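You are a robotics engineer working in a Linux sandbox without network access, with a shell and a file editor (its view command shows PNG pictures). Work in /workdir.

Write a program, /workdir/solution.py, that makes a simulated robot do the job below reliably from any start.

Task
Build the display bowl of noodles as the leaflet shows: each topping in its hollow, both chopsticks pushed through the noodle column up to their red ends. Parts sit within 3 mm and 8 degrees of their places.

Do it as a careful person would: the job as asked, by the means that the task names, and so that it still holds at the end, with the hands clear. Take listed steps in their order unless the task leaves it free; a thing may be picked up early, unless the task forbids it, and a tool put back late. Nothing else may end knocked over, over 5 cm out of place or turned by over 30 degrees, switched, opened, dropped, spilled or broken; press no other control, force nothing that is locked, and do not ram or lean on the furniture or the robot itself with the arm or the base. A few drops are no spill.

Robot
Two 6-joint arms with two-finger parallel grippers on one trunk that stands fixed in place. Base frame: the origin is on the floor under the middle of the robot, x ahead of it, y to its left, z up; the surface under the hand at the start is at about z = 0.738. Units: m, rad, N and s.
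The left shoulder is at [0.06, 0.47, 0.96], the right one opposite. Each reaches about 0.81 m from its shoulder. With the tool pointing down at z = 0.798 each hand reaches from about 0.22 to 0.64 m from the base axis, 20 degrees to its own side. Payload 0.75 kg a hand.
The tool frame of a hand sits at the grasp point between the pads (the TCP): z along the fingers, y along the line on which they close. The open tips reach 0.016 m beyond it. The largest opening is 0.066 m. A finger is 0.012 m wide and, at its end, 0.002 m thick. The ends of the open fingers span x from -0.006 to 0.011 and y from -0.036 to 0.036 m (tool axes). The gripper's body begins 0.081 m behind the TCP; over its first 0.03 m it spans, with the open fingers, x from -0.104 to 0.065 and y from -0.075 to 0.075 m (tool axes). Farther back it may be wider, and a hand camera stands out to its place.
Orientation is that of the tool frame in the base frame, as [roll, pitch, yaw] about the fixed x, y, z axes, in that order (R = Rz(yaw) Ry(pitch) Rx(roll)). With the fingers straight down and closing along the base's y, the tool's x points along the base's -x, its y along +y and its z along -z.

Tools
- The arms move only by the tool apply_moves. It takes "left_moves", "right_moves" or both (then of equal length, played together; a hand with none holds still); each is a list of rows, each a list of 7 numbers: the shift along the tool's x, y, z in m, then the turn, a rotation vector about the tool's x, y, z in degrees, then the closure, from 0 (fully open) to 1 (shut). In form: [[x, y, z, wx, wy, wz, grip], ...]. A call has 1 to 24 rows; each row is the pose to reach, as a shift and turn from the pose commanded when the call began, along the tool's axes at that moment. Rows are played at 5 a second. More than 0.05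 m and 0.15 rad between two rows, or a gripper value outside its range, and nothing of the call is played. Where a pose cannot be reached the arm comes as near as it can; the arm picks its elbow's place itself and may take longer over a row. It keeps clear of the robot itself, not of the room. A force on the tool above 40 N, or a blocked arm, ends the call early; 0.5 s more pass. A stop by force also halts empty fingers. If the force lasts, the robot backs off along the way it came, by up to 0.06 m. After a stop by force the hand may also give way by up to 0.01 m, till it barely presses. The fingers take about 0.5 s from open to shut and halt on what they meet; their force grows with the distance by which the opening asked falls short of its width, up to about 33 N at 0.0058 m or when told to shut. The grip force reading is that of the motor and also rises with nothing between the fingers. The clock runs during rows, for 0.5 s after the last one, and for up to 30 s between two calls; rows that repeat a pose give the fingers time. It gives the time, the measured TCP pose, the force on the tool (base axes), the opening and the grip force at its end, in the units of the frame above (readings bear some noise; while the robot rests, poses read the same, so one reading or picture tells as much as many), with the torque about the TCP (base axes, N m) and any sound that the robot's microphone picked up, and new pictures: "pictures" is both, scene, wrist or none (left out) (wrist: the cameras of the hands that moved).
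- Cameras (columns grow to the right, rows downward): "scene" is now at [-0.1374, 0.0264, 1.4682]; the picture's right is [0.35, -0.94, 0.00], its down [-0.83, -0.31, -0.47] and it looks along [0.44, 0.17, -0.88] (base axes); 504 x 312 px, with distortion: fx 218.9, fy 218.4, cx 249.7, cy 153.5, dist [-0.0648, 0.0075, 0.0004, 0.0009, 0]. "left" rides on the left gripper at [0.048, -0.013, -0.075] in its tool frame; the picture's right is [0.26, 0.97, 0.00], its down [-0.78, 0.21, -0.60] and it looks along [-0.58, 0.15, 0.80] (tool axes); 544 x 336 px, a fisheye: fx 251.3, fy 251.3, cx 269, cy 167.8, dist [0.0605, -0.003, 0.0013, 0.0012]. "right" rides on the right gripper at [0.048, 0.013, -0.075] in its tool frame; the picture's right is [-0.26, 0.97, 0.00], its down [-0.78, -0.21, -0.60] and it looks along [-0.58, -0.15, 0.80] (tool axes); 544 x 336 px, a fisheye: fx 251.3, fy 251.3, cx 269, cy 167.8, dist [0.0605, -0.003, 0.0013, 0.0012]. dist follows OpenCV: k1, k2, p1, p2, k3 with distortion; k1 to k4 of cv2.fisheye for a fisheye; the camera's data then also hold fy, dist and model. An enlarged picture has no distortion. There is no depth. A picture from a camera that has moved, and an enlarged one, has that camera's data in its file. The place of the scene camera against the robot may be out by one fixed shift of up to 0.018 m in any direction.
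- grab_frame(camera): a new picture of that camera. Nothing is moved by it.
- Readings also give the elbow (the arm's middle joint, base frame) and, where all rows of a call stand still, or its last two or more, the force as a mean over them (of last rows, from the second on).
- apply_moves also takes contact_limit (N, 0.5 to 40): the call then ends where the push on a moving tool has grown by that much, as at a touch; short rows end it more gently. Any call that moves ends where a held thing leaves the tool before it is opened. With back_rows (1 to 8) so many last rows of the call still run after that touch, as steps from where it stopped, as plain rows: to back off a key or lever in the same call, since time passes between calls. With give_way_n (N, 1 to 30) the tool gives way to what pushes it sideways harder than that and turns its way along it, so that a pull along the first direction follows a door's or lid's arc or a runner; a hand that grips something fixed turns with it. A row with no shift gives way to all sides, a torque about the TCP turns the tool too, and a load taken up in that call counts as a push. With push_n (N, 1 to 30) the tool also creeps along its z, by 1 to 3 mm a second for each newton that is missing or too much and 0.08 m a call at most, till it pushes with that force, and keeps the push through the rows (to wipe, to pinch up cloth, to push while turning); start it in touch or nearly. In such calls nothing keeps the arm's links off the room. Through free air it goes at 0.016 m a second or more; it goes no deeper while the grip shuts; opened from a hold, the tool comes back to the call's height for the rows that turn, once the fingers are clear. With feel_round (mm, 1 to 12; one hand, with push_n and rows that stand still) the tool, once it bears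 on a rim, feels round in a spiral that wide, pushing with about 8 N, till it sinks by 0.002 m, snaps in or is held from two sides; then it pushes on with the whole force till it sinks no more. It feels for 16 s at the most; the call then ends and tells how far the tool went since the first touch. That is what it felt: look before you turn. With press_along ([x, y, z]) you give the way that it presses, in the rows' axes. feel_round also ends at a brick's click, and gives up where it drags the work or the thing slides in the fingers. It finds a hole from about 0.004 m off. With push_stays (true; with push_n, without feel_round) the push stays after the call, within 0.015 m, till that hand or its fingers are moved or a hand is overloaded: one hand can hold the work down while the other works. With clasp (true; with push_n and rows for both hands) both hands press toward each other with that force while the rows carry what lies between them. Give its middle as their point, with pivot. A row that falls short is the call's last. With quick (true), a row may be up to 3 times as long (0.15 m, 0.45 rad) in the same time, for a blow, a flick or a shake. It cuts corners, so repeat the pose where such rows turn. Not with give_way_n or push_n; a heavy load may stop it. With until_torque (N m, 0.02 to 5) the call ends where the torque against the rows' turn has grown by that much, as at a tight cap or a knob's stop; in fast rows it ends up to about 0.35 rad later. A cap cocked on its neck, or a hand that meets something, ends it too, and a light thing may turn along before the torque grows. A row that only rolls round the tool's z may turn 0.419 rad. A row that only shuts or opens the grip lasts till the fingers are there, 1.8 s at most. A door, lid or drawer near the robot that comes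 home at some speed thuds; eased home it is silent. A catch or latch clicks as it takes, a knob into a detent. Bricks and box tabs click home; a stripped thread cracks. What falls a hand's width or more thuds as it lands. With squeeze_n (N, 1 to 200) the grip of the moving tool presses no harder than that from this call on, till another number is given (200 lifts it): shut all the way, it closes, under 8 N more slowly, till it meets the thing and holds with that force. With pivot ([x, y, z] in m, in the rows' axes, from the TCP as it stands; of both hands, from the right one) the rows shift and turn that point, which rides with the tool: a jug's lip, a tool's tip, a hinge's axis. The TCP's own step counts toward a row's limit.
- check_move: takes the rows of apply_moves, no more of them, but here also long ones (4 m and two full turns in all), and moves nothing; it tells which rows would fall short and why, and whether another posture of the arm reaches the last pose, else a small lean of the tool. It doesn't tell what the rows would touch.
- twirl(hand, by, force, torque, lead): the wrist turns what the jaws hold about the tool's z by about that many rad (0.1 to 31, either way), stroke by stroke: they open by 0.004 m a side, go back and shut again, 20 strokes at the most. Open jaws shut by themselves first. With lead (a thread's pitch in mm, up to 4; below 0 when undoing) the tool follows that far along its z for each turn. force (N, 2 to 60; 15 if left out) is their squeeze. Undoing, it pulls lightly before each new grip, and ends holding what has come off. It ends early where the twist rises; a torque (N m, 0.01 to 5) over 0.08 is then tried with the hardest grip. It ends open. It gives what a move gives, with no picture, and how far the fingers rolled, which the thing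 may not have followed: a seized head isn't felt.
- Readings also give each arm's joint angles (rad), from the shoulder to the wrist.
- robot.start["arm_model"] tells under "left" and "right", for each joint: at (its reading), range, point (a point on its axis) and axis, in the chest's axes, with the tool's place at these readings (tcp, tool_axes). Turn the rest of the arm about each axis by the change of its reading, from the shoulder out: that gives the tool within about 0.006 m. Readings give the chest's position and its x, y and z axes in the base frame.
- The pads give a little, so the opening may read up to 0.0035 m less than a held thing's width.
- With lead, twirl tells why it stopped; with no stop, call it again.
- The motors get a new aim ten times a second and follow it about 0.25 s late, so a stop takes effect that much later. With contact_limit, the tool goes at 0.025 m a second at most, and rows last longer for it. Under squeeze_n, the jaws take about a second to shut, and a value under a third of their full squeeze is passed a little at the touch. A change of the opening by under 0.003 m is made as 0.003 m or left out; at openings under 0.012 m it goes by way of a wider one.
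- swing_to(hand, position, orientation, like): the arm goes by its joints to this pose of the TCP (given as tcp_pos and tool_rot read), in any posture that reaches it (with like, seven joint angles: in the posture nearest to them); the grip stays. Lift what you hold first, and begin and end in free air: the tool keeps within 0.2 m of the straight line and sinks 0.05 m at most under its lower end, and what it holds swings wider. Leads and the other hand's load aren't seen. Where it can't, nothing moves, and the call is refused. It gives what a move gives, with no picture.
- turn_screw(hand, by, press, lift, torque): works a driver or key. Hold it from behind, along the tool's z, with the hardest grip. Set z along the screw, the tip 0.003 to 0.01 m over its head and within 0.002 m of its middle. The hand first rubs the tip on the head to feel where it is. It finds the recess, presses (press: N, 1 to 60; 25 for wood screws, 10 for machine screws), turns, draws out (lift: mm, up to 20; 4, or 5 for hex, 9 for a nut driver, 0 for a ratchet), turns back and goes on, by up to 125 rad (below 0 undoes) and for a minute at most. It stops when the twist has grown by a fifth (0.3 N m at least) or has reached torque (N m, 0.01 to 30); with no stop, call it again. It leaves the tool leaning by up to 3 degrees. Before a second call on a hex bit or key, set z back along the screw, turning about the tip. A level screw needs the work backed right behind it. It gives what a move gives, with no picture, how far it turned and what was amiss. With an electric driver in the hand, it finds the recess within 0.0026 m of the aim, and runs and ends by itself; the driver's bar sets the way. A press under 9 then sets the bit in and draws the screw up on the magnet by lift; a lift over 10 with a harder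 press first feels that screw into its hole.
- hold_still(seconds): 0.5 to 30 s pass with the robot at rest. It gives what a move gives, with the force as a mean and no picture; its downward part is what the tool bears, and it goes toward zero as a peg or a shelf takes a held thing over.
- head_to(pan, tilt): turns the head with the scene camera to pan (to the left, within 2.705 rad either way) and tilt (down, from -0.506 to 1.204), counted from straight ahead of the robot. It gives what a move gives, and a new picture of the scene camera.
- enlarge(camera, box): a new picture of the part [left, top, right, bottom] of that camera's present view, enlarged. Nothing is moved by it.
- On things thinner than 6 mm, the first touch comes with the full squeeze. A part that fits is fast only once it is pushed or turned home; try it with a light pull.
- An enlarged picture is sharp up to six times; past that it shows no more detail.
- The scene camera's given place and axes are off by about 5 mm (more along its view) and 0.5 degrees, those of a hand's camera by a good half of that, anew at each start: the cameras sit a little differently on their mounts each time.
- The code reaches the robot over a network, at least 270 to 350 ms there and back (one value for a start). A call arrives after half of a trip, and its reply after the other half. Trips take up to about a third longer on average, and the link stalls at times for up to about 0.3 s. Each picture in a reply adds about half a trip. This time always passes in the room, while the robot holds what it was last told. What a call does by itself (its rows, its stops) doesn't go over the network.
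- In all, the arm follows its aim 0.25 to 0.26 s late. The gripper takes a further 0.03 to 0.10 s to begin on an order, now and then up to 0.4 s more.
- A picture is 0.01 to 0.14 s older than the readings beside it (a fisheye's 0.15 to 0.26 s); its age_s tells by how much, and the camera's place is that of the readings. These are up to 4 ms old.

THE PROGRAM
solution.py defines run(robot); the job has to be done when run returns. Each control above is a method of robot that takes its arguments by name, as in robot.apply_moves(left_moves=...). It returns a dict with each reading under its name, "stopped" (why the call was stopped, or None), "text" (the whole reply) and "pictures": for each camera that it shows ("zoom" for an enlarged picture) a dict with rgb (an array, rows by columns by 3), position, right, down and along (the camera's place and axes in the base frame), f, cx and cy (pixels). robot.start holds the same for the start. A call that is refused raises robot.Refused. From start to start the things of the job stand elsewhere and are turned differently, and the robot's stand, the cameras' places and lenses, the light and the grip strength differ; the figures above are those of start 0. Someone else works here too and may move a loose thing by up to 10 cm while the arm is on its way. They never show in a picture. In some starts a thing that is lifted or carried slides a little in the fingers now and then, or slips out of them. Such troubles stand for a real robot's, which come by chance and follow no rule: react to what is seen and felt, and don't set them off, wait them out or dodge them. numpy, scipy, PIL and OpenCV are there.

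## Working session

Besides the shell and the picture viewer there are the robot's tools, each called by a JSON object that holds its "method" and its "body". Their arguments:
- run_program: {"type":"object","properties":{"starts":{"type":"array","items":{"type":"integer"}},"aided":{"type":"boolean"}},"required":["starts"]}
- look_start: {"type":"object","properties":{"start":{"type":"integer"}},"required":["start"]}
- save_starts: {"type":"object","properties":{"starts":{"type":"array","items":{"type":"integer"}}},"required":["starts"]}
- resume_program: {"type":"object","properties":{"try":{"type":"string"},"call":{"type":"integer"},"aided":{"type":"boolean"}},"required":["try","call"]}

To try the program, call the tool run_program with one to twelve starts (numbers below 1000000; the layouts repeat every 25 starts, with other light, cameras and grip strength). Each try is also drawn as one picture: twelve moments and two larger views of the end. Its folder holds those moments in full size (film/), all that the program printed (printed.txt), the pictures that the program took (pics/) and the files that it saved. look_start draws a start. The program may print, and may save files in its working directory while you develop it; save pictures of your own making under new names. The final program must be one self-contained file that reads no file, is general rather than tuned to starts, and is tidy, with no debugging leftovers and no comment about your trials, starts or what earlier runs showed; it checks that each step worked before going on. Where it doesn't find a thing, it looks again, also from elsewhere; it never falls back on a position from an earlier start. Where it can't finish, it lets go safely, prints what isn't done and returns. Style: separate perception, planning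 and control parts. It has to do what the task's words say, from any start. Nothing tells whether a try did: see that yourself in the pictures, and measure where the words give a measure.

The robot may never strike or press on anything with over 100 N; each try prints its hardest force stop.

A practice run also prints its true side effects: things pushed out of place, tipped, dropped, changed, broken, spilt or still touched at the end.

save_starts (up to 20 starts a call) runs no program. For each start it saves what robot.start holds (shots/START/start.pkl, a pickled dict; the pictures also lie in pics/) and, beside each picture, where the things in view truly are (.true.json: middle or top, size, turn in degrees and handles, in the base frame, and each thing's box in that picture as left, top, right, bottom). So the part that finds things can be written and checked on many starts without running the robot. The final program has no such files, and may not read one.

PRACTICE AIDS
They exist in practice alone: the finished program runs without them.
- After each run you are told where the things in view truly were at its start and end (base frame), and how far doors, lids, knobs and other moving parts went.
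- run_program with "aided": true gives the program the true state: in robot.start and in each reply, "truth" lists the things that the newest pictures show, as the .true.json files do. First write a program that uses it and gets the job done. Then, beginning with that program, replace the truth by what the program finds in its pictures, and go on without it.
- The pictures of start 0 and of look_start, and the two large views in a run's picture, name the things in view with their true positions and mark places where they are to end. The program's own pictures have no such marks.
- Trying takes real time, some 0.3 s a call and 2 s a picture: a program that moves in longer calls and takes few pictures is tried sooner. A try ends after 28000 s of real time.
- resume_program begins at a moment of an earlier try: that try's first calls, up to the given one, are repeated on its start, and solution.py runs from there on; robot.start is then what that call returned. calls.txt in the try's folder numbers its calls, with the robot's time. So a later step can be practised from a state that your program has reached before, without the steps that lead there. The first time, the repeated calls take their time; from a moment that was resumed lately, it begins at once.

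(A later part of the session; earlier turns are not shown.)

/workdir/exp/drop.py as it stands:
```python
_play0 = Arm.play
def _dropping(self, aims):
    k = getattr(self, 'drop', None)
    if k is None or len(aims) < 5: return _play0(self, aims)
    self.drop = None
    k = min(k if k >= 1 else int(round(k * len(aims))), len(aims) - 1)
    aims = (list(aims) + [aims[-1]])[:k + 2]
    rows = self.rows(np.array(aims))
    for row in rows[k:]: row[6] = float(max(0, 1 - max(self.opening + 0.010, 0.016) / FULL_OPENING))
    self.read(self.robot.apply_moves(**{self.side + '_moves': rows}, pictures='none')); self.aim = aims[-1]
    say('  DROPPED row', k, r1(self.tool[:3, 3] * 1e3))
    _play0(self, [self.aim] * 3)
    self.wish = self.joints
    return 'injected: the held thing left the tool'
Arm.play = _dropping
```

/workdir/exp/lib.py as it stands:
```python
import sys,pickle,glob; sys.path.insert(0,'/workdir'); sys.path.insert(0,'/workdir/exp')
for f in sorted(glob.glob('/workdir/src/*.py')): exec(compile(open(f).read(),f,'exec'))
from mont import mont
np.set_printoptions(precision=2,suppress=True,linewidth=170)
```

```bash
cd /workdir && cat src/38_eyes.py src/40_room.py
```

```text
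# ======================================================================================
# Perception: taking pictures with the head and with the hands
# ======================================================================================

def box_around(whole, points, aspect, least):
    """The box of a given aspect, within a view, that shows points."""
    pixels = whole.project(points)
    low, high = pixels.min(0), pixels.max(0)
    width = min(max(high[0] - low[0], (high[1] - low[1]) * aspect, least), whole.size[0], whole.size[1] * aspect)
    size = np.array([width, width / aspect]).astype(int)
    corner = np.clip((low + high - size) / 2, 0, whole.size - size).astype(int)
    return [*corner.tolist(), *(corner + size).tolist()]


def bounds(shape, pose, margin):
    return moved(pose, box_corners(shape.corners.min(0) - margin, shape.corners.max(0) + margin))


def fingertips(opening, signs=(1, -1)):
    return Shape([finger(sign, opening, FINGER_SECTIONS[:2]) for sign in signs])


def fit_fingertips(view, opening):
    """Where a view in the tool frame shows the fingertips; the support is that of the worse one."""
    def root(pose):
        return lambda _, points: moved(inverse(pose), points)[:, 2] < -11 * MM

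    starts = [pose_of(unit(PAD - view.eye) * deeper * MM) for deeper in range(-14, 15, 2)]
    shifts = shift_grid(10 * MM, 0.7 * MM, across_sight(view, PAD))
    start = max(starts, key=lambda pose: edge_scores(view, fingertips(opening), pose, shifts, 0.6 * MM, root(pose)).max())
    leeway = np.r_[np.full(3, 3 * MM), np.full(3, 0.3 * DEG)]
    pose = search_edges([view], fingertips(opening), [start], shifts, 0.6 * MM, leeway, root(start)).pose
    return Fit(pose, min(agreement(view, fingertips(opening, [sign]), pose, root(pose)) for sign in (1, -1)))


def find_seated(views, seat, home, hidden):
    """The fit of a part within the play of its seat."""
    rocking = seat.rocking
    tilts = shift_grid(rocking, rocking / 3, FLAT_AXES) if rocking > 1 * DEG else np.zeros((1, 3))
    starts = [home @ pose_of(rotation=turn(tilt)) for tilt in tilts]
    leeway = np.r_[np.full(3, 0.5 * MM), rocking / 2, rocking / 2, 2 * DEG]
    return search_edges(views, seat.kind.shape, starts, shift_grid(1 * MM, 0.5 * MM, FLAT_AXES), 0.5 * MM, leeway, hidden)


def shows_seated(view, scene, seat):
    """Whether a view shows a part where it was seated."""
    thing = Thing(seat.kind, scene.bowl @ scene.seated[seat])
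    others = replace(scene, seated={each: pose for each, pose in scene.seated.items() if each is not seat})
    return find_seated([view], seat, thing.pose, others.screen(thing)).support > 0.45


def find_column(view, scene, things=()):
    """The pose of the column, which leans in its socket when it is pushed; its light cap tells its top lines apart."""
    def fit(tilts):
        leeway = np.r_[np.full(3, 0.5 * MM), np.full(3, 1 * DEG)]
        return search_edges([view], COLUMN.shape, [home @ leaning(COLUMN, tilt) for tilt in tilts],
                            shift_grid(0.5 * MM, 0.5 * MM, FLAT_AXES), 0.6 * MM, leeway, hidden)

    def merit(found):
        cap = view.colours(view.project(moved(found.pose, COLUMN_CAP))[None], rough=True)[0, :, :2].mean(1)
        return found.support + 0.3 * np.log(np.percentile(cap, 20) + 30)

    home = scene.bowl @ SOCKET.home
    others = [thing for thing in scene.in_bowl() + list(things) if thing.kind is not COLUMN]
    solids = [(BOWL_SOLIDS[0], scene.bowl)] + [each for thing in others for each in thing.solids]
    hidden = in_the_way(solids, home[:3, 3], COLUMN.height)
    tilts = shift_grid(6 * DEG, 0.5 * DEG, FLAT_AXES)
    sideways = np.abs(tilts[:, 0]) > 2.2 * DEG
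    best = max(fit(tilts[~sideways]), fit(tilts[sideways]), key=merit)
    if best.support < 0.4:
        raise Trouble('the noodle column does not stand in its socket')
    return best.pose


def find_threaded(view, scene, home):
    """The fit of a chopstick that lies in the column with its red end drooping, at its home or short of it."""
    hole, fits = pose_of((-18 * MM, 0, 0)), []
    leeway = np.r_[3 * MM, 0.5 * MM, 0.5 * MM, 1 * DEG, 0.2 * DEG, 1 * DEG]
    hidden = scene.screen(Thing(CHOPSTICK, home), 60 * MM)
    for yaw in np.arange(-3, 3.1, 0.75) * DEG:
        start = home @ hole @ pose_of(rotation=turn([0, 1.6 * DEG, yaw])) @ inverse(hole)
        shifts = np.outer(np.arange(-2, 50, 0.5) * MM, start[:3, 0])
        fits.append(search_edges([view], CHOPSTICK.shape, [start], shifts, 0.6 * MM, leeway, hidden))
    return max(fits, key=lambda fit: fit.support)


def find_askew(views, thing, hidden):
    """The fit of a thing that may lie tilted and a little off, from two views or more."""
    shape, middle = thing.kind.shape, pose_of(thing.kind.shape.middle)
    step = min(3 * MM / shape.radius, 8 * DEG)
    starts = [turned_in_place(thing.kind, thing.pose, tilt) for tilt in shift_grid(2 * step, step, FLAT_AXES)]
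    leeway = np.r_[np.full(3, 5 * MM), np.full(3, 5 * DEG)]
    return search_edges(views, shape, starts, shift_grid(7 * MM, 1 * MM, np.eye(3)), 0.8 * MM, leeway, hidden, pivot=middle)


class Head:
    """Looks over the table with the head camera, which stays where it is first turned."""
    ASPECT = 126 / 78
    BOWL_LEEWAY = np.r_[50 * MM, 50 * MM, 0.5 * MM, 0.1 * DEG, 0.1 * DEG, 10 * DEG]

    def __init__(self, robot):
        self.robot, self.lens = robot, robot.start['pictures']['scene']
        self.pose = None
        self.noodles = None

    def whole(self):
        return View(self.robot.grab_frame(camera='scene')['pictures']['scene'], self.pose)

    def enlarged(self, box):
        return self.robot.enlarge(camera='scene', box=box)['pictures']['zoom']

    def look(self, points, solids=()):
        """An enlarged view of points, past the solids of a hand."""
        box = box_around(View(self.lens, self.pose), points, self.ASPECT, 60)
        blockers = [Hull(moved(inverse(self.pose) @ pose, solid.corners)) for solid, pose in solids]
        return View(self.enlarged(box), self.pose, blockers)

    def first_look(self):
        """Finds the empty bowl, levels the camera by it and maps its surface; gives the scene."""
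        for pan, tilt in ((0.0, 0.85), (0.0, 0.95), (0.2, 0.8), (-0.2, 0.8)):
            self.robot.head_to(pan=pan, tilt=tilt)
            self.robot.hold_still(seconds=0.5)
            whole = self.whole()
            rough = spot_empty_bowl(whole, 0.81).pose
            halves = [rough[:3, 3] + at_height(rectangle(0.16, 0.26) + [x, 0], 0) for x in (-0.05, 0.05)]
            views = [View(self.enlarged(box_around(whole, half, self.ASPECT, 60)), whole.pose) for half in halves]
            fit = fit_empty_bowl(views, rough)
            if fit.support > 0.3:
                break
        else:
            raise Trouble('the bowl is not to be seen')
        self.noodles = Noodles(views, fit.pose)
        bowl = flat_pose(*fit.pose[:3, 3], yaw_of(fit.pose))
        self.pose = bowl @ inverse(fit.pose) @ whole.pose
        return Scene(bowl[2, 3] - SURFACE_HEIGHT, bowl)

    def table_view(self, whole, table):
        """A sharp view of all the table within the arms' reach."""
        tiles = []
        for near, far, side, high in ((0.17, 0.46, 0.66, 0.02), (0.42, 0.78, 0.62, 0.13)):
            pixels = whole.project(box_corners((near, -side, table), (far, side, table + high)))
            low, high = np.maximum(pixels.min(0), 0), np.minimum(pixels.max(0), whole.size)
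            height = max(78, high[1] - low[1] - 10)
            width = height * self.ASPECT
            top = np.clip((low[1] + high[1] - height) / 2, 0, whole.size[1] - height)
            for left in np.linspace(low[0], high[0] - width, int(np.ceil((high[0] - low[0] - 8) / (width - 8)))):
                tiles.append(self.enlarged([int(left), int(top), int(left + width), int(top + height)]))
        return mosaic(whole, tiles)

    def track_bowl(self, view, scene, guess, reach, things=()):
        """Notes where a view shows the bowl, past some things; tells whether it does."""
        fit = self.noodles.locate(view, guess, self.BOWL_LEEWAY, reach, replace(scene, bowl=guess).cover(view, things))
        if fit.support >= 25:
            scene.move_bowl(fit.pose)
        return fit.support >= 25

    def find_bowl(self, scene, whole=None):
        """Finds the bowl again, by its rim and then by its noodles."""
        whole = whole or self.whole()
        for reach in (0.0, 0.16):
            near = scene.bowl
            if reach:
                near = search_edges([whole], RIM, [near], shift_grid(reach, 4 * MM, FLAT_AXES), 3 * MM, self.BOWL_LEEWAY).pose
            view = self.look(moved(near, at_height(ring(BOWL_RADIUS + 15 * MM), 0)))
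            if (self.track_bowl(view, scene, near, 8 * MM)
                    or self.track_bowl(view, scene, self.noodles.spot(view, near, 50 * MM).pose, 8 * MM)):
                return view
        raise Trouble('the bowl is not to be seen')

    def survey(self, scene):
        """Brings the scene up to date with all that the head can see; gives the chart of it."""
        whole = self.whole()
        if scene.top is not None:
            self.find_bowl(scene, whole)
        chart = TableMap(self.table_view(whole, scene.table), scene.table, rectangle(0.3, 0.7) + [0.47, scene.bowl[1, 3]])
        if scene.top is None:
            scene.top, scene.tone = chart.outline(chart.bare), chart.tone
            poses = [flat_pose(0.78, scene.bowl[1, 3], scene.table, yaw * DEG) for yaw in range(-20, 21, 4)]
            leeway = np.r_[20 * MM, 20 * MM, 1 * MM, 0.1 * DEG, 0.1 * DEG, 6 * DEG]
            board = search_edges([whole], LEAFLET.shape, poses, shift_grid(0.24, 8 * MM, FLAT_AXES), 5 * MM, leeway)
            scene.loose.append(Thing(LEAFLET, board.pose))
        spots = chart.points[::10, ::10].reshape(-1, 3)
        in_reach = np.min([length((spots - SHOULDER[side])[:, :2]) for side in SIDES], 0) < 0.75
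        scene.unseen = spots[in_reach & (inside_by(scene.top, spots) > -30 * MM)]
        update_scene(scene, chart)
        return chart


class HandEye:
    """Looks at things with a hand's camera."""

    def __init__(self, robot, arm):
        self.robot, self.arm = robot, arm
        self.lens = robot.start['pictures'][arm.side]

    def look(self, points, least=70):
        """An enlarged view of points."""
        model = self.arm.model
        pose = model.camera(self.arm.joints)
        picture = self.robot.enlarge(camera=self.arm.side, box=box_around(View(self.lens, pose), points, 1.0, least))
        back = inverse(model.mount)
        blockers = [Hull(moved(back, hull.corners)) for hull in fingers(self.arm.opening)]
        return View(picture['pictures']['zoom'], pose, blockers)

    def find_fingers(self):
        """Corrects the camera's place on the hand by where it shows the fingertips."""
        model, opening = self.arm.model, self.arm.opening
        view = self.look(bounds(fingertips(opening), self.arm.tool, 9 * MM))
        view.pose, view.blockers = model.mount, []
        fit = fit_fingertips(view, opening)
        if fit.support > 0.65:
            model.mount = inverse(fit.pose) @ model.mount
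        return fit.support > 0.65

    def sighting(self, view, seen, known, error):
        return Sighting(self.arm.side, self.arm.joints, inverse(view.pose) @ seen, known, np.array(error))

    def find_bowl(self, view, noodles, scene, reach, held=(), level=False):
        """The bowl's pose by its noodles, or None; once the arm is known, so are the bowl's height and level."""
        leeway = np.r_[np.full(3, reach), np.full(3, 1 * DEG + 1.5 * reach)]
        if level:
            leeway[2:5] = 0.8 * MM, 0.3 * DEG, 0.3 * DEG
        fit = noodles.locate(view, scene.bowl, leeway, reach, scene.cover(view, held))
        return fit if fit.support >= 14 else None

    def find_lying(self, view, thing, scene, reach):
        """The fit of a thing that lies within a reach of where it is thought to be."""
        kind, shape = thing.kind, thing.kind.shape
        hidden, rocking = scene.screen(thing, reach), (3 if thing.leans else 0.7) * DEG
        leeway = np.r_[reach, reach, 4 * MM, rocking, rocking, 15 * DEG]
        step = 2.5 * MM / length((thing.corners - thing.middle)[:, :2]).max()
        starts = [shifted(thing.turned(UP * k * step), unit(thing.middle - view.eye) * deeper * MM)
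                  for k in (-1, 0, 1) for deeper in (-6, 0, 6)]
        across = across_sight(view, thing.middle)
        fit = search_edges([view], shape, starts, shift_grid(reach, 1 * MM, across), 0.8 * MM, leeway, hidden, pivot=thing.level)
        if kind in TOPPINGS and tilt_of(thing.pose) < 30 * DEG:
            yaws = np.arange(0, 2 * np.pi / kind.looks, 1.2 * MM / kind.radius)
            turned = search_edges([view], shape, [fit.pose @ flat_pose(0, 0, 0, yaw) for yaw in yaws],
                                  shift_grid(1.5 * MM, 0.5 * MM, across), 0.4 * MM, leeway, hidden)
            fit = max(fit, turned, key=lambda each: each.support)
        return fit

    def find_held(self, views, kind, pose, reach, hidden=None):
        """The fit of a part between the fingers, where it can shift along the pads and swivel."""
        def fit(swivels, reach):
            starts = [pad @ pose_of(rotation=about(1, angle)) @ inverse(pad) @ pose for angle in swivels]
            leeway = np.r_[reach, 1 * MM, reach, 1 * DEG, 2 * DEG, 2 * DEG]
            shifts = shift_grid(reach, 0.7 * MM, pad[:3, [0, 2]].T)
            return search_edges(views, kind.shape, starts, shifts, 0.6 * MM, leeway, hidden, pivot=inverse(pose) @ pad)

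        pad, step = self.arm.tool @ pose_of(PAD), min(2 * MM / kind.shape.radius, 4 * DEG)
        best = fit([0], reach).unless(fit(np.arange(-4, 5) * step, reach + 2 * MM))
        return best if best.support > 0.65 else best.unless(fit(np.arange(-24 * DEG, 25 * DEG, step), 12 * MM))


# ======================================================================================
# Planning: room to move in
# ======================================================================================

class Relief:
    """The heights of solids on a square grid, with each solid widened by a margin."""

    def __init__(self, solids, floor, middle, half, step, margin):
        self.solids, self.corner, self.step = solids, np.asarray(middle)[:2] - half, step
        run = np.arange(int(2 * half / step) + 1) * step
        self.heights = np.full((len(run), len(run)), float(floor))
        for solid, pose in solids:
            corners = moved(pose, solid.corners)
            low = np.clip((corners.min(0)[:2] - margin - self.corner) / step, 0, len(run)).astype(int)
            high = np.clip((corners.max(0)[:2] + margin - self.corner) / step + 2, 0, len(run)).astype(int)
            if (high <= low).any():
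                continue
            planes = solid.planes @ inverse(pose)
            x, y = self.corner[0] + run[low[0]:high[0], None, None], self.corner[1] + run[low[1]:high[1], None]
            room = margin * length(planes[:, :2]) - planes[:, 3] - x * planes[:, 0] - y * planes[:, 1]
            up = planes[:, 2] > -1e-6
            top = (room[..., up] / np.maximum(planes[up, 2], 1e-6)).min(-1)
            bottom = (room[..., ~up] / planes[~up, 2]).max(-1)
            window = self.heights[low[0]:high[0], low[1]:high[1]]
            np.maximum(window, np.where(top > bottom, np.minimum(top, corners[:, 2].max()), floor), out=window)

    def over(self, points):
        """How high the solids stand over points."""
        cells = np.clip((points[..., :2] - self.corner) / self.step + 0.5, 0, len(self.heights) - 1).astype(int)
        return self.heights[cells[..., 0], cells[..., 1]] - points[..., 2]

    def lift(self, poses, points):
        """How far points that ride with each of many poses have to rise to clear the solids."""
        return self.over(points @ np.swapaxes(poses[..., :3, :3], -1, -2) + poses[..., None, :3, 3]).max(-1)


def table_relief(scene, margin, bowl=True):
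    return Relief(scene.solids(bowl=bowl), scene.table, (0.4, 0.0), 0.9, 4 * MM, margin)


@lru_cache(maxsize=None)
def fingertip_points(opening_in_mm):
    return skin(fingers(opening_in_mm * MM)[::2], 3.5 * MM)


@lru_cache(maxsize=None)
def hand_points(side, opening_in_mm):
    return skin(fingers(opening_in_mm * MM)[1::2] + hand_body(side), 18 * MM)


def travel_path(model, start, goal, relief, points, gap):
    """Joint angles that take the points up, over all that is in the way, and down to a goal."""
    end = model.joints(goal)
    share = np.linspace(0, 1, 60)
    path = start + (end - start) * share[:, None]
    tools = model.tool(path)
    direct = tools[0, 2, 3] + (tools[-1, 2, 3] - tools[0, 2, 3]) * share
    lifts = np.maximum(relief.lift(tools, points) + gap, body_lift(model.side, forward(model.side, path), 20 * MM))
    heights = np.maximum(tools[:, 2, 3] + lifts, direct)
    heights = np.minimum(np.maximum.accumulate(heights), np.maximum.accumulate(heights[::-1])[::-1])
    run = np.r_[0, np.cumsum(length(np.diff(tools[:, :2, 3], axis=0)))]
    heights = (heights - 0.8 * np.maximum(np.abs(run[:, None] - run) - 30 * MM, 0)).max(1)
    heights = np.r_[np.linspace(direct[0], heights[0], 10), heights, np.linspace(heights[-1], direct[-1], 10)]
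    tools = np.concatenate([tools[[0] * 10], tools, tools[[-1] * 10]])
    tools[:, 2, 3] = heights
    return np.clip(np.unwrap(model.joints(tools), axis=0), np.minimum(JOINT_LOW, start), np.maximum(JOINT_HIGH, start))


def viewpoints(model, relief, target, gap):
    """Tool poses from which a hand's camera looks down at a target, the handiest first."""
    toward = target - SHOULDER[model.side]
    azimuth = np.arctan2(toward[1], toward[0])
    tools = []
    for aside, lean, roll, far in itertools.product((-0.9, 0, 0.9), (-0.45, -0.2, 0.05, 0.3, 0.55), np.arange(-2.7, 2.8, 0.45),
                                                    (0.19, 0.24, 0.3, 0.37, 0.45)):
        tool = tool_pose((0, 0, 0), azimuth + aside, lean, roll)
        camera = tool @ model.mount
        if camera[2, 2] < -0.5:
            tools.append((shifted(tool, target - far * camera[:3, 2] - camera[:3, 3]), 14 * far + 4 * camera[2, 2]))
    tools, costs = map(np.array, zip(*tools))
    costs += posture_costs(model, tools)
    points = np.vstack([hand_points(model.side, 66), fingertip_points(66)[::9]])
    costs[relief.lift(tools, points) > -gap] = np.inf
    eyes = (tools @ model.mount)[:, :3, 3]
    for point in target + at_height(ring(10 * MM, 4), 5 * MM):
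        costs += 2 * np.any([solid.hides(moved(inverse(pose), point), moved(inverse(pose), eyes)) for solid, pose in relief.solids], 0)
    order = np.argsort(costs)[:np.isfinite(costs).sum()]
    return tools[order], costs[order]


def second_viewpoint(model, relief, tool, target):
    """A tool pose near a given one from which the hand's camera sees a target from another side."""
    way = unit((tool @ model.mount)[:3, 3] - target)
    tools = np.array([pose_of(target, turn(22 * DEG * unit(np.cross(way, side)))) @ shifted(tool, way * back - target)
                      for side in at_height(ring(1, 12), 0) for back in (0, 20 * MM, 50 * MM)])
    eyes = (tools @ model.mount)[:, :3, 3] - target
    lifts = np.maximum(relief.lift(tools, np.vstack([hand_points(model.side, 50), fingertip_points(30)[::5]])), 0)
    costs = np.minimum(posture_costs(model, tools), 50) + 300 * lifts + 10 * length(eyes) - 3 * unit(eyes)[:, 2]
    return shifted(tools, UP * lifts[:, None])[costs.argmin()]


def varied_viewpoints(model, relief, target, count):
    """Viewpoints that differ as much as they can in each joint."""
    tools, costs = viewpoints(model, relief, target, 55 * MM)
    joints = model.joints(tools) * [2, 2, 2, 2, 2, 0.7]
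    chosen = [0] if len(tools) else []
    while 0 < len(chosen) < min(count, len(tools)):
        chosen.append(np.argmax(length(joints[:, None] - joints[chosen]).min(1) - 0.4 * costs))
    return tools[chosen]


def viewpoints_around(models, relief, target, count):
    """The hand that sees a target best, and its tool poses for views from different sides."""
    ranked = {side: viewpoints(model, relief, target, 60 * MM) for side, model in models.items()}
    side = min(ranked, key=lambda each: ranked[each][1].min(initial=np.inf))
    tools, costs = ranked[side]
    ways = unit((tools @ models[side].mount)[:, :3, 3] - target)
    chosen = [0] if len(tools) else []
    while 0 < len(chosen) < min(count, len(tools)):
        chosen.append(np.argmin(costs - 6 * np.minimum(length(ways[:, None] - ways[chosen]).min(1), 1)))
    return side, tools[chosen]


def likeliest_unseen(scene, kinds):
    """How likely a part of some kinds is to lie at the likeliest patch of unseen spots, and which spots these are."""
    if not len(scene.unseen):
        return 0.0, None
    nearness = 1 - 0.7 * np.min([scene.remoteness(kind, scene.unseen) * (kind in scene.lost) for kind in kinds], 0)
    weights = np.where(inside_by(scene.top, scene.unseen) > 0, 1, 0.3) * nearness ** 3
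    patch = max((length(scene.unseen - spot) < 70 * MM for spot in scene.unseen), key=lambda near: weights[near].sum())
    return 0.55 * nearness[patch].max(), patch
```

```bash
cd /workdir && cat exp/t_d2.py; cat exp/dev.py; cat exp/x9.py; cat exp/devlib.py; cat exp/x4.py
```

```text
exec(open('exp/devlib.py').read())
import multiprocessing as mp,time
fs=sorted(glob.glob('runs/028_*/d*_fell.pkl'))
def draw(v,items,c,half,size,txt):
    im=np.ascontiguousarray(v.rgb[...,::-1]).clip(0,255).astype(np.uint8); p=v.project(c); k=size/(2*half/v.pixel_size(c))
    im=cv2.warpAffine(im,np.array([[k,0,size/2-k*p[0]],[0,k,size/2-k*p[1]]]),(size,size))
    for sh,pose in items:
        for q in (v.project(moved(pose,shown_points(v,sh,pose,70)[0]))-p)*k+size/2: cv2.circle(im,(int(round(q[0])),int(round(q[1]))),0,(255,255,0),-1)
    cv2.putText(im,txt,(2,12),0,.42,(255,0,255),1); return im
def one(s):
    mine=[]; out=[]
    for i,f in enumerate(fs):
        if f'start{s}/' not in f: continue
        kind,new,off,last,bv,mos,views,scene,noodles,models,sk=undump(f); scene.cleared=[]; t0=time.time()
        scene.loose=[t for k,t in enumerate(scene.loose) if k not in sk]+mine
        chart=TableMap(mos,scene.table,rectangle(0.3,0.7)+[0.47,scene.bowl[1,3]])
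        sp=Spotter(chart,scene,noodles,False); sc,th=sp.suspect(kind)
        if th is None: out.append((i,kind.name,0,None,None,None)); continue
        scene.cleared=[th]; sc2,_=sp.suspect(kind)
        err=length(th.middle-np.array(new[0]['centre'])-off)*1e3 if new else -1
        if err<30: mine.append(th)
        out.append((i,f'{kind.name[:4]} {sc:.2f}/{sc2:.2f} e{err:.0f}',time.time()-t0,th.pose,draw(mos,[(kind.shape,th.pose)],th.middle,kind.shape.radius+.025,150,f'{i} {kind.name[:5]} {sc:.2f}'),err))
    return out
if __name__=='__main__':
    with mp.Pool(2) as p: res=sorted(sum(p.map(one,[10,11,13,14,15,17,18,5,7,9]),[]),key=lambda r:r[0])
    print(' | '.join(f'{r[0]} {r[1]}' for r in res), max(r[2] for r in res))
    pickle.dump({r[0]:r[3] for r in res},open('exp/suspects.pkl','wb'))
    ims=[r[4] for r in res if r[4] is not None and (r[5]<0 or r[5]>12)]
    while len(ims)%10: ims.append(ims[0]*0)
    cv2.imwrite('/tmp/m.png',np.vstack([np.hstack(ims[k:k+10]) for k in range(0,len(ims),10)]))


import pickle, time, traceback, os
np.set_printoptions(precision=2, suppress=True, linewidth=170)
U6 = np.r_[[1e3] * 3, [1 / DEG] * 3]
ALL = {k.name: k for k in KINDS + (RACK, REST, LEAFLET)}


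class Rec:
    def __init__(s, robot):
        s.r = robot; s.start = robot.start; s.Refused = robot.Refused; s.log = []; s.real = {}; s.n = 0; s.t = 0; s.truth = robot.start.get('truth', [])
    def __getattr__(s, n):
        def f(**k):
            s.n += 1; t0 = time.time(); r = getattr(s.r, n)(**k); e = s.real.setdefault(n + k.get('camera', ''), [0, 0]); e[0] += 1; e[1] += time.time() - t0; s.t = r.get('time', s.t)
            if r.get('truth'): s.truth = r['truth']
            s.log.append((s.n, n, k, {a: b for a, b in r.items() if a not in ('pictures',)})); return r
        return f
    def save(s): pickle.dump(s.log, open('log.pkl', 'wb'))


class Pk(pickle.Pickler):
    def persistent_id(s, o):
        if isinstance(o, Kind): return ('kind', o.name)
        if isinstance(o, Seat): return ('seat', SEATS.index(o))
        if isinstance(o, Rec): return ('robot', 0)
        if isinstance(o, type) and o.__module__ == Kind.__module__: return ('class', o.__name__)


def dump(o, path):
    with open(path, 'wb') as f: Pk(f).dump(o)


def undump(path, robot=None):
    class Un(pickle.Unpickler):
        def persistent_load(s, p): return {'kind': lambda: ALL[p[1]], 'seat': lambda: SEATS[p[1]], 'robot': lambda: robot, 'class': lambda: globals()[p[1]]}[p[0]]()
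    return Un(open(path, 'rb')).load()
Scene.__setstate__ = lambda s, d: s.__dict__.update({**dict(cleared=[], doubtful=[], cramped=[], lost={}), **{k: v for k, v in d.items() if k not in ('mistaken', 'bowl_way')}})


REC = [None]
def snap(job, *more):
    dump((REC[0].n, job, more), f'snap{REC[0].n}.pkl')


def drawn(view, items, name):
    im = np.ascontiguousarray(view.rgb[..., ::-1]).clip(0, 255).astype(np.uint8)
    for shape, pose in items:
        for p in view.project(moved(pose, shown_points(view, shape, pose, 200 if shape is not BOWL else 600)[0])):
            cv2.circle(im, (int(round(p[0])), int(round(p[1]))), 1, (255, 255, 0), -1)
    cv2.imwrite(f'v{REC[0].n:04d}_{name}.jpg', im)


def spy(cls, name, after):
    old = getattr(cls, name)
    def new(self, *a, **k):
        r = old(self, *a, **k); after(r, self, *a, **k); return r
    setattr(cls, name, new)


def _light(view):
    v = View.__new__(View); v.__dict__.update(view.__dict__); v._smooth = {}; v._edges = {}; return v


def say(*a): print(f'[{REC[0].n}]', *a)
def keep(name, *o): dump(o, f'd{REC[0].n:04d}_{name}.pkl')
def r1(v): return '(' + ' '.join(f'{x:.1f}' for x in v) + ')'
def _standing(r, eye, view, thing, scene, reach):
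    say(f'  standing {thing.kind.name} {r.support:.2f}', r1(step_between(thing.pose, r.pose) * U6)); drawn(view, [(thing.kind.shape, r.pose)], 'stand')
    keep('stand', _light(view), thing, scene, reach)
def _held(r, eye, views, kind, pose, reach, hidden=None):
    say(f'  held {r.support:.2f}', r1(step_between(pose, r.pose) * U6), 'sd', r1(np.sqrt(np.diag(r.spread)) * U6))
    for k, view in enumerate(views): drawn(view, [(kind.shape, r.pose)], f'held{k}')
    keep('held', [_light(v) for v in views], kind, pose, reach, eye.arm.tool)
def _bowl(r, eye, view, noodles, scene, reach, held=(), level=False):
    say('  bowl', r and (r.support, r1(step_between(scene.bowl, r.pose) * U6)))
    if not r or r.support < 20: drawn(view, [(BOWL, r.pose if r else scene.bowl)], 'bowl'); keep('bowl', _light(view), scene, reach, held)
_fs, _fa = find_seated, find_askew
def find_seated(views, seat, home, hidden):
    r = _fs(views, seat, home, hidden); say(f'  seated {seat.kind.name} {r.support:.2f}', r1(step_between(home, r.pose) * U6))
    for k, view in enumerate(views): drawn(view, [(seat.kind.shape, r.pose)], f'seated{k}')
    keep('seated', [_light(v) for v in views], seat, home); return r
def find_askew(views, thing, hidden):
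    r = _fa(views, thing, hidden); say(f'  askew {r.support:.2f}', r1(step_between(thing.pose, r.pose) * U6)); return r
spy(HandEye, 'find_lying', _standing); spy(HandEye, 'find_held', _held); spy(HandEye, 'find_bowl', _bowl)
spy(HandEye, 'find_fingers', lambda r, eye: say('  fingers', r, eye.arm.model.mount[:3, 3] * 1e3))
spy(Head, 'find_bowl', lambda r, h, sc, *a: say('  head bowl', sc.bowl[:2, 3] * 1e3, round(yaw_of(sc.bowl) / DEG, 1)))
spy(Hands, 'pick', lambda r, h, t: say('  picked', t.thing.kind.name, f'w {h.arm.opening * 1e3:.1f} cost {t.cost:.1f} pitch {np.arcsin(t.hold.tool[2, 0]) / DEG:.0f} bank {np.arcsin(t.bank[2, 1]) / DEG:.0f}', t.seat and SEATS.index(t.seat)))
spy(Hands, 'enter', lambda r, h, seat, mouth, k: say('  enter', k, r, r1(step_between(mouth, h.part) * U6), h.arm.reply[h.side + '_force']))
def _hole(r, h, s):
    home, column = r; m = inverse(column @ s.mouth) @ h.part; d = s.depth_of(inverse(column) @ h.part); p = np.array([-s.depth + max(d - .018, 0), 0, 0])
    say(f'  HOLE depth {d * 1e3:.1f} off', r1(moved(m, p)[1:] * 1e3), 'angles', r1(turn_vector(m) / DEG), 'lag', r1(step_between(h.arm.model.tool(h.arm.wish) @ h.held.pose, h.part) * U6))
spy(Hands, 'look_at_hole', _hole)
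def _watch(r, h, s):
    say('  column', r1(h.scene.bowl[:2, 3] * 1e3), r1(step_between(h.scene.bowl @ SOCKET.home, r[1]) * U6), h.arm.reply[h.side + '_force'])
    drawn(r[0], [(COLUMN.shape, r[1])] + ([(CHOPSTICK.shape, h.part)] if h.held else []), 'column'); keep('column', _light(r[0]), h.scene, h.held and h.part)
spy(Hands, 'watch_column', _watch)
_ft = find_threaded
def find_threaded(view, scene, home):
    r = _ft(view, scene, home); say(f'  threaded {r.support:.2f}', r1(step_between(home, r.pose) * U6)); drawn(view, [(CHOPSTICK.shape, r.pose)], 'threaded'); return r
spy(Arm, 'play', lambda r, arm, *a, **k: r and say('  CUT', r))
_update = update_scene
def update_scene(scene, chart, **k):
    keep('chart', _light(chart.view), scene); _update(scene, chart, **k); say('  missing', [k.name for k in TONES if scene.missing(k)], len(scene.unseen))
    drawn(chart.view, [(t.kind.shape, t.pose) for t in scene.loose], 'chart')
_ff = find_fallen
def find_fallen(views, suspect, scene):
    t0 = time.process_time(); r = _ff(views, suspect, scene); t = Thing(suspect.kind, r.pose)
    say(f'  fallen {r.support:.2f} tilt {tilt_of(r.pose) / DEG:.0f} lean {length(lean_of(r.pose)) / DEG:.0f}', r1(t.middle * 1e3), 'low', round((t.corners[:, 2].min() - scene.table) * 1e3, 1), f'views {len(views)} cpu {time.process_time() - t0:.0f}')
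    for k, view in enumerate(views): drawn(view, [(suspect.kind.shape, r.pose)], f'fallen{k}')
    keep('fallen', [_light(v) for v in views], suspect, scene); return r
spy(Spotter, 'suspect', lambda r, s, k: say(f'  suspect {k.name} {r[0]:.2f}', r[1] and r1(r[1].middle * 1e3)))


def before(cls, name, first):
    old = getattr(cls, name)
    def new(self, *a, **k):
        first(self, *a, **k); return old(self, *a, **k)
    setattr(cls, name, new)


def _move(job, t, seats):
    say('MOVE', t.thing.kind.name, t.side, r1(t.thing.pose[:2, 3] * 1e3), [SEATS.index(s) for s in seats], f't={REC[0].t}'); snap(job, t, seats)
before(Job, 'move', _move)
before(Job, 'take_stock', lambda job: snap(job))
before(Hands, 'examine', lambda h, t: say('EXAMINE', t.kind.name, r1(t.middle * 1e3)))
before(Hands, 'put_down', lambda h, g: say('  put down', r1(g[:3, 3] * 1e3), f'tilt {tilt_of(g) / DEG:.0f}'))
before(Hands, 'inspect', lambda h, t: say('INSPECT', t))
before(Hands, 'drag', lambda h, s: say('DRAG', s.side, s.poses[-1][:2, 3] * 1e3, round(yaw_of(s.poses[-1]) / DEG, 1)))
before(Hands, 'let_go', lambda h: say('  let go', r1((inverse(h.scene.bowl) @ h.part)[:3, 3] * 1e3), h.arm.reply[h.side + '_force']))


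final_run = run
def run(robot):
    import sys, contextlib
    REC[0] = r = Rec(robot); t0 = time.time()
    with open('trace.txt', 'w', 1) as f, contextlib.redirect_stdout(f):
        try: experiment(r)
        except Exception: traceback.print_exc(-3, file=f, chain=False)
        finally: r.save(); print('real', {k: (v[0], round(v[1])) for k, v in r.real.items()}, 'cpu', round(time.process_time()))
    print(''.join([l[:110].rstrip() + '; ' for l in open('trace.txt') if l.startswith(('Looking', 'Stopped', 'Traceback', 'Not done', 'Done'))][-6:]), f'calls {r.n} t {r.t} real {time.time() - t0:.0f}')
spy(Hands, 'feel_edge', lambda r, h, m: say('  edge', r1((r - m)[:3, 3] * 1e3)))
exec(open('/workdir/exp/drop.py').read())
_rng = [None]; _dropped = []; _odds = {}
def _maybe(r, h, t):
    kind, rng = t.thing.kind, _rng[0]
    if rng is not None and t.seat and (kind, t.seat) not in _dropped and rng.random() < _odds.get(kind, 0):
        h.arm.drop = int(rng.integers(2, 6)) if rng.random() < 0.6 else rng.uniform(0.3, 0.99)
    _dropped.append((kind, t.seat))
spy(Hands, 'pick', _maybe)
def late_only():
    Scene.open_seats = lambda self, kinds=KINDS: [s for s in SEATS if s.kind in kinds and s not in self.seated and s.kind not in TOPPINGS]
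def experiment(robot):
    _rng[0] = rng = np.random.default_rng(int(robot.start['left_tcp_pos'][0] * 1e4) + int(robot.start['pictures']['scene']['f'] * 100))
    if rng.random() < 0.5:
        print('LATE'); late_only(); _odds.update({SEAWEED: .6, COLUMN: .7, CHOPSTICK: .6})
    else:
        print('EARLY'); _odds.update({k: .45 for k in TOPPINGS}); _odds[BUTTER] = .8
        Scene.open_seats = lambda self, kinds=KINDS: [s for s in SEATS if s.kind in kinds and s not in self.seated and s.kind in TOPPINGS]
    final_run(robot)
exec(open('/workdir/exp/lib.py').read())
_s=open('/workdir/exp/dev.py').read(); exec(_s[:_s.index('def spy(')])

def r1(v): return '(' + ' '.join(f'{x:.1f}' for x in v) + ')'
def experiment(robot):
    final_run(robot)
```

```bash
cd /workdir && grep -n "is_threaded" src/*.py && cat src/42_transfers.py && cat exp/sub.py && cat exp/mock.py
```

```text
src/46_entries.py:19:def is_threaded(seat, column, stick):
src/55_hands.py:332:        if not is_threaded(seat, column, self.part):
# ======================================================================================
# Planning: which hand takes a part, and how
# ======================================================================================

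STEEPEST = np.cos(56 * DEG)


@dataclass
class Hold:
    """The tool's pose in a part's frame, the part's width between the fingers, and a cost."""
    tool: np.ndarray
    width: float
    cost: float = 0.0


@dataclass
class Transfer:
    """A part's way to a goal, which is in a seat or else on the table.

    The bank is how the part is rolled over by the time that the fingers have shut on it.
    """
    side: str
    thing: Thing
    hold: Hold
    bank: np.ndarray
    opening: float
    goal: np.ndarray
    seat: Seat
    cost: float

    @property
    def grasp(self):
        return self.thing.pose @ self.bank @ self.hold.tool

    @property
    def way(self):
        """The way along which the fingers come down on the part."""
        return way_out(self.grasp) if self.thing.leans or self.hold.width > 10 * MM else UP


@lru_cache(maxsize=None)
def holds_of(kind):
    holds = []
    for direction, half_turn, pitch in itertools.product(kind.grips, (0, np.pi), np.arange(-180, 180, 10) * DEG):
        across, by_its_ends = heading(direction), kind in (EGG, BAMBOO, SEAWEED) and direction == 0
        point = np.array([kind.grip_at[0], 0, kind.grip_at[1]])
        if kind in TOPPINGS:
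            point[2] = point[2] + 4 * MM * abs(np.sin(pitch)) if np.cos(pitch) > STEEPEST else kind.height / 2
        elif by_its_ends:
            point[2] += 23 * MM
        spans = kind.outline @ across[:2] * MM
        point += across * ((spans.min() + spans.max()) / 2 - point @ across)
        rotation = about(2, direction + half_turn - np.pi / 2) @ about(1, np.pi + pitch)
        cost = by_its_ends * (8.0 if kind is SEAWEED else 1.5)
        holds.append(Hold(pose_of(point, rotation) @ pose_of(-PAD), np.ptp(spans), cost))
    return holds


def banks_of(kind):
    """The rolls that leave a part the same or in which a thin one yields to slanting fingers, and each hold's cost at them."""
    grip, thin = pose_of(UP * kind.grip_at[1]), np.array([hold.width < 10 * MM for hold in holds_of(kind)])
    angles = (0,) + (6, -6, 12, -12) * int(thin.any()) + (24, -24) * (kind is CHOPSTICK)
    banks = [turned_in_place(kind, np.eye(4), heading(0) * 2 * np.pi * k / kind.rolls)
             @ grip @ pose_of(rotation=about(0, angle * DEG)) @ inverse(grip) for k in range(kind.rolls) for angle in angles]
    return np.array(banks), np.array([np.where(thin | (angle == 0), abs(angle) / 2, np.inf) for angle in angles * kind.rolls])


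def faces_of(thing):
    """The poses in which a part can be put down: upright if it stands by itself and, if it has fallen, on the way there."""
    kind, up = thing.kind, thing.uprightness
    axes = () if kind is CHOPSTICK or up > 0.9 else kind.grips[:1] if kind in (EGG, BAMBOO, SEAWEED) else kind.grips
    tilts = [heading(axis) * way * np.pi / 2 for axis in axes for way in (1, -1)]
    return [lying(kind, tilt) for tilt in [np.zeros(3)] * (kind is not SEAWEED) + tilts + [heading(0) * np.pi] * int(up < -0.5)]


def way_out(tool):
    """The steepest way in which open fingers slide off a part without brushing it."""
    return unit(UP - tool[:3, 1] * tool[2, 1])


def release_opening(width):
    return max(width + 4 * MM, 13 * MM)


def posture_costs(model, tools):
    """How awkward tool poses are for an arm; infinite where it cannot take them."""
    joints = model.joints(tools)
    slack = np.minimum(joints - JOINT_LOW, JOINT_HIGH - joints)
    room = body_room(model.side, forward(model.side, joints))
    camera_down = -(tools[..., :3, :3] @ unit(PAD - model.mount[:3, 3]))[..., 2]
    costs = (np.clip(1 - slack / [0.3, 0.15, 0.5, 0.3, 0.25, 0.2], 0, 1) ** 2).sum(-1) * 3
    costs += 4 * (1 + tools[..., 2, 2]) + 3 * np.clip(0.85 - camera_down, 0, 1) + 0.3 * joints[..., 3] ** 2
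    costs += np.maximum(2 - room / (10 * MM), 0) ** 2
    return np.where((slack.min(-1) > 0.02) & (room > -8 * MM), costs, np.inf)


def free_spots(scene, side, thing, count):
    """Spots with room for a part: handy for an arm, out of the bowl's way and apart from each other."""
    spots = np.array(list(itertools.product(np.arange(0.27, 0.62, 0.015), np.arange(-0.6, 0.61, 0.015))))
    scene = replace(scene, loose=[each for each in scene.loose if each is not thing])
    rooms = [inside_by(scene.top, spots)] + [each.distance(spots) for each in scene.loose]
    rooms += [length(spots - middle) - BOWL_RADIUS - 30 * MM for middle in np.linspace(scene.bowl[:2, 3], bowl_goal(scene), 5)]
    room = np.min(rooms, 0) - min(thing.kind.radius, 25 * MM)
    costs = np.clip(max(60 * MM, thing.kind.radius) - room, 0, None) / (12 * MM) + length(spots - thing.middle[:2]) / 0.25
    costs += ((length(spots - SHOULDER[side][:2]) - 0.39) / 0.08) ** 2 + np.where(room < 22 * MM, np.inf, 0)
    chosen = []
    while len(chosen) < count and np.isfinite(costs).any():
        chosen.append(spots[costs.argmin()])
        costs[length(spots - chosen[-1]) < 0.1] = np.inf
    return chosen


class Planner:
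    """Weighs the ways of moving parts, in the scene as it is known when the planner is made."""
    FINGER_MARGINS = (6 * MM, 3.5 * MM, 1.5 * MM)
    TIGHTNESS = np.array([0.0, 0.7, 2.5, np.inf])
    SEAT_WEIGHT = 1.5
    DETOUR = 5.0
    SLANT = 12.0
    MISHAP = 3.0
    HIDDEN_FOOT = 2.0

    def __init__(self, scene, models):
        self.scene, self.models = scene, models
        self._reliefs = {}

    def reliefs(self, thing, middle):
        middle = np.round(middle[:2] / (20 * MM)) * 20 * MM
        key = (thing, *middle)
        if key not in self._reliefs:
            solids, floor = self.scene.solids([thing]), self.scene.table
            self._reliefs[key] = [Relief(solids, floor, middle, 0.28, 4 * MM, 9 * MM)] + [
                Relief(solids, floor, middle, 0.09, 1 * MM, margin) for margin in self.FINGER_MARGINS]
        return self._reliefs[key]

    def costs(self, side, thing, poses, openings, approach):
        """The cost of each hold of a part at each of some poses that lie at one spot."""
        tools = np.asarray(poses)[:, None] @ np.array([hold.tool for hold in holds_of(thing.kind)])
        costs = np.full(tools.shape[:2], np.inf)
        sizes = np.round(np.asarray(openings) / MM).astype(int) * (tools[..., 2, 2] < -STEEPEST)
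        for size in np.unique(sizes[sizes > 0]):
            chosen = tools[sizes == size]
            _, first, back = np.unique(np.round(chosen, 5) + 0.0, True, True, axis=0)
            costs[sizes == size] = self.tool_costs(side, thing, chosen[first], size, approach)[back.ravel()]
        return costs

    def tool_costs(self, side, thing, tools, opening_in_mm, approach):
        """How awkward and how tight tool poses at a part are."""
        model = self.models[side]
        costs = np.maximum(posture_costs(model, tools), 0.5 * posture_costs(model, shifted(tools, approach)))
        costs += self.SLANT * tools[:, 2, 1] ** 2
        for tool in self.scene.mishaps:
            alike = (tools[:, :3, :3] * tool[:3, :3]).sum((1, 2)) > 1 + 2 * np.cos(15 * DEG)
            costs += self.MISHAP * (alike & (length(tools[:, :2, 3] - tool[:2, 3]) < 25 * MM))
        tools = tools[np.isfinite(costs)]
        if len(tools):
            coarse, *fine = self.reliefs(thing, (tools[:, :3, :3] @ PAD + tools[:, :3, 3]).mean(0))
            touching = sum(relief.lift(tools, fingertip_points(opening_in_mm)) > -1.5 * MM for relief in fine)
            low = np.clip(coarse.lift(tools, hand_points(side, opening_in_mm)) / (12 * MM) + 1.4, 0, None)
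            costs[np.isfinite(costs)] += self.TIGHTNESS[touching] + np.where(low < 1, low, np.inf)
        return costs

    def pick_costs(self, side, thing, poses):
        """The cost of each hold of a part at each of some poses, and how far to open for it.

        A part that lies low is taken a little higher, with the fingertips on the floor.
        """
        holds, lies = holds_of(thing.kind), Thing(thing.kind, poses[0])
        floor = self.scene.bowl[2, 3] if self.scene.over_noodles(lies) else self.scene.table
        poses = shifted(np.asarray(poses), UP * np.clip(8 * MM - np.ptp(np.maximum(lies.corners[:, 2], floor)) / 2, 0, 4.5 * MM))
        wide, narrow = ([min(hold.width + more, FULL_OPENING) for hold in holds] for more in (16 * MM, 9 * MM))
        roomy, tight = (self.costs(side, thing, poses, each, UP * lies.hover) for each in (wide, narrow))
        return np.minimum(roomy, tight + 1) + [hold.cost for hold in holds], np.where(roomy < tight + 1, wide, narrow)

    def seat_costs(self, side, thing, seat):
        """The poses in which a part fills a seat, and the cost of each hold at each of them."""
        home, holds = self.scene.host_of(seat) @ seat.home, holds_of(seat.kind)
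        poses = [home @ flat_pose(0, 0, 0, k * 2 * np.pi / seat.kind.turns) for k in range(seat.kind.turns)]
        approach = home[:3, :3] @ seat.way * (seat.depth + 20 * MM)
        costs = self.costs(side, thing, poses, [release_opening(hold.width) for hold in holds], approach)
        cameras = np.array([hold.tool for hold in holds]) @ self.models[side].mount
        in_sight = (unit(seat.lead - cameras[:, :3, 3]) * cameras[:, :3, 2]).sum(1) > np.cos(31 * DEG)
        if seat.kind is CHOPSTICK:
            in_sight &= cameras[:, :3, 2] @ -seat.way > 0.85
        if seat.kind is COLUMN:
            costs += self.HIDDEN_FOOT * (inside_by(COLUMN.outline * MM, cameras[:, :3, 3]) > -15 * MM)
        return poses, self.SEAT_WEIGHT * np.where(in_sight, costs, np.inf)

    def transfers(self, thing, seats, sides=SIDES):
        """The ways of taking a part to one of some seats or, with none given, aside; the best first.

        Where no hold suits both ends, the part is put down on the way to be taken anew.
        """
        found, holds = [], holds_of(thing.kind)
        banks, bank_costs = banks_of(thing.kind)
        for side in sides:
            picks, openings = self.pick_costs(side, thing, thing.pose @ banks)
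            picks += bank_costs
            best, picks = picks.argmin(0), picks.min(0)
            if np.isinf(picks).all():
                continue
            ends = [(seat, *self.seat_costs(side, thing, seat)) for seat in seats]
            onward = np.min([costs.min(0) for _, _, costs in ends] or [np.zeros(len(holds))], 0)
            if not seats or (picks + onward).min() > picks.min() + onward.min() + self.DETOUR:
                ends += [(None, *end) for end in self.stops(side, thing, onward)]
            for seat, poses, costs in ends:
                totals = picks + costs.min(0)
                found += [Transfer(side, thing, holds[k], banks[best[k]], openings[best[k], k], poses[costs[:, k].argmin()],
                                   seat, totals[k]) for k in np.flatnonzero(np.isfinite(totals))]
        return sorted(found, key=lambda transfer: transfer.cost)

    def ways_to(self, seat):
        """For each part that can fill a seat, its best way there."""
        return [way for thing in self.scene.loose if thing.kind is seat.kind for way in self.transfers(thing, [seat])[:1]]

    def stops(self, side, thing, onward):
        """Poses on the table, and the cost of each hold there with that of the best way onward."""
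        kind, scene, stops = thing.kind, self.scene, []
        for spot, face in itertools.product(free_spots(scene, side, thing, 2 if thing.uprightness > 0.9 else 4), faces_of(thing)):
            poses = np.array([flat_pose(*spot, scene.table, k * np.pi / 8) @ face for k in range(16)])
            poses = poses[self.reliefs(thing, spot)[0].lift(poses, kind.shape.skin) < 1 * MM]
            if len(poses):
                stops.append((poses, self.pick_costs(side, thing, poses)[0]))
        for _ in range(3):
            ends = [(poses, costs + (costs + onward).min(1, keepdims=True) + self.DETOUR) for poses, costs in stops]
            onward = np.min([onward] + [costs.min(0) for _, costs in ends], 0)
        return ends


def next_seat(scene, models):
    """Of the seats that are due, the one that would be hardest to fill last."""
    def hardship(seat):
        others = {each: each.home for each in seats if each is not seat}
        ways = Planner(replace(scene, seated={**scene.seated, **others}), models).ways_to(seat)
        return scene.missing(seat.kind) <= 0, len(scene.open_seats([seat.kind])) - len(ways), max([0] + [way.cost for way in ways])

    seats = scene.due_seats()
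    return seats[0] if len(seats) == 1 else max(seats, key=hardship)
import os
def _f(f): return '/workdir/src/'+[x for x in os.listdir('/workdir/src') if x.startswith(f)][0] if len(f)==2 else f
def sub(f,a,b,n=1):
    f=_f(f); s=open(f).read()
    if a not in s: print('MISSING',f,repr(a[:70])); return
    open(f,'w').write(s.replace(a,b,n))
def cut(f,a,b,new=''):
    f=_f(f); s=open(f).read()
    try: i=s.index(a); j=s.index(b,i+1) if b else len(s)
    except ValueError: print('MISSING cut',f,repr(a[:50]),repr(b)); open('/tmp/lost.txt','a').write(new); return ''
    open(f,'w').write(s[:i]+new+s[j:]); return s[i:j]
# kinematic mock: real head pictures of a survey log, stubbed wrist perception (crash test only)
import os,sys; os.makedirs('/tmp/mock',exist_ok=True); os.system('rm -f /tmp/mock/*'); os.chdir('/tmp/mock')
exec(open('/workdir/exp/lib.py').read())
S=int(sys.argv[1]); log=pickle.load(open(f'/workdir/runs/010_start{S}/log.pkl','rb'))
def pics(tag): return [list(e[2]['pictures'].values())[0] for e in log if tag in (e[2].get('tag'),e[-1] if isinstance(e[-1],str) else 0) and e[2].get('pictures')]
class Mock:
    class Refused(Exception): pass
    def __init__(s): s.start=log[0][2]; s.T={}; s.w={h:.066 for h in SIDES}; s.t=0; s.width=0; s.M=mosaic(View(pics('raw')[-1]),pics('tile'))
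    def rep(s,**k):
        r=dict(stopped=None,time=round(s.t),**k)
        for h,T in s.T.items(): r.update({h+'_tcp_pos':T[:3,3],h+'_tool_rot':Rotation.from_matrix(T[:3,:3]).as_euler('xyz'),h+'_gripper_width':s.w[h],h+'_force':[0,0,0]})
        return r
    def swing_to(s,hand,position,orientation): s.T[hand]=pose_of(position,Rotation.from_euler('xyz',orientation).as_matrix()); return s.rep()
    def head_to(s,**k): return s.rep()
    hold_still=check_move=head_to
    def grab_frame(s,camera): return s.rep(pictures={camera:pics('raw')[-1]})
    def enlarge(s,camera,box):
        if camera!='scene': return s.rep(pictures={'zoom':pics('finger')[0]})
        w=View(pics('raw')[-1]); r=w.rays(np.reshape(box,(2,2)).astype(float)); r=r[:,:2]/r[:,2:]; f=504/(r[1,0]-r[0,0]); c=-r[0]*f
        g=np.stack(np.meshgrid(np.arange(504),np.arange(313)),-1); p={k:v for k,v in pics('raw')[-1].items() if k in('position','right','down','along')}
        return s.rep(pictures={'zoom':dict(p,rgb=s.M.colours((g-c)/f*s.M.focal+s.M.centre).clip(0,255).astype(np.uint8),f=f,cx=c[0],cy=c[1])})
    def apply_moves(s,pictures=None,**k):
        for h in SIDES:
            if h+'_moves' in k:
                R=np.array(k[h+'_moves']); assert len(R)<=24 and np.isfinite(R).all(); P=[np.eye(4)]+[step_pose(r[:6]*[1,1,1,DEG,DEG,DEG]) for r in R]
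                D=np.array([step_between(a,b) for a,b in zip(P,P[1:])]); assert length(D[:,:3]).max()<.05 and length(D[:,3:]).max()<.15
                s.T[h]=s.T[h]@P[-1]; s.w[h]=s.width if R[-1,6]==1 else .066*(1-R[-1,6]); s.t+=.85+.2*len(R)
        return s.rep()
lag=lambda side,j,w:0*j
def stub(n,f):
    old=getattr(HandEye,n); cnt=[0]
    def new(*a,**k):
        cnt[0]+=1
        if cnt[0]%7==1: old(*a,**k)
        return f(*a,**k)
    setattr(HandEye,n,new)
stub('find_fingers',lambda e:True); stub('find_bowl',lambda e,v,n,sc,*a:Fit(sc.bowl,50,np.eye(6))); stub('find_lying',lambda e,v,t,*a,**k:Fit(t.pose,.9,np.eye(6)))
stub('find_held',lambda e,v,k,p,*a:Fit(p,.9,np.eye(6)*1e-8))
_a,_b=find_seated,find_askew
find_seated=lambda v,s,p,h:(_a(v,s,p,h),Fit(p,.9,np.eye(6)))[1]; find_askew=lambda v,t,h:(t.kind is FISH and _b(v,t,h),Fit(t.pose,.9,np.eye(6)))[1]
find_column=lambda v,sc,*a:sc.bowl@SOCKET.home; find_threaded=lambda v,sc,h:Fit(h,.9); Head.track_bowl=lambda *a:True
Head.find_bowl=lambda h,sc,*a:h.look(moved(sc.bowl,at_height(ring(.15),0))); Hands.inspect=lambda h,t:(setattr(h.scene,'unseen',h.scene.unseen[:0]),[])[1]
find_fallen=lambda v,s,sc:Fit(s.pose,.9)
m=Mock(); exec(open('/workdir/exp/dev.py').read()); exec(open('/workdir/exp/%s.py'%(sys.argv[2:]+['x4'])[0]).read())
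before(Hands,'pick',lambda h,t:setattr(m,'width',t.hold.width-.001)); before(Hands,'drag',lambda h,t:setattr(m,'width',.008))
snap=keep=drawn=lambda *a:None
run(m); os.system('tail -25 trace.txt | cut -c1-200')
```

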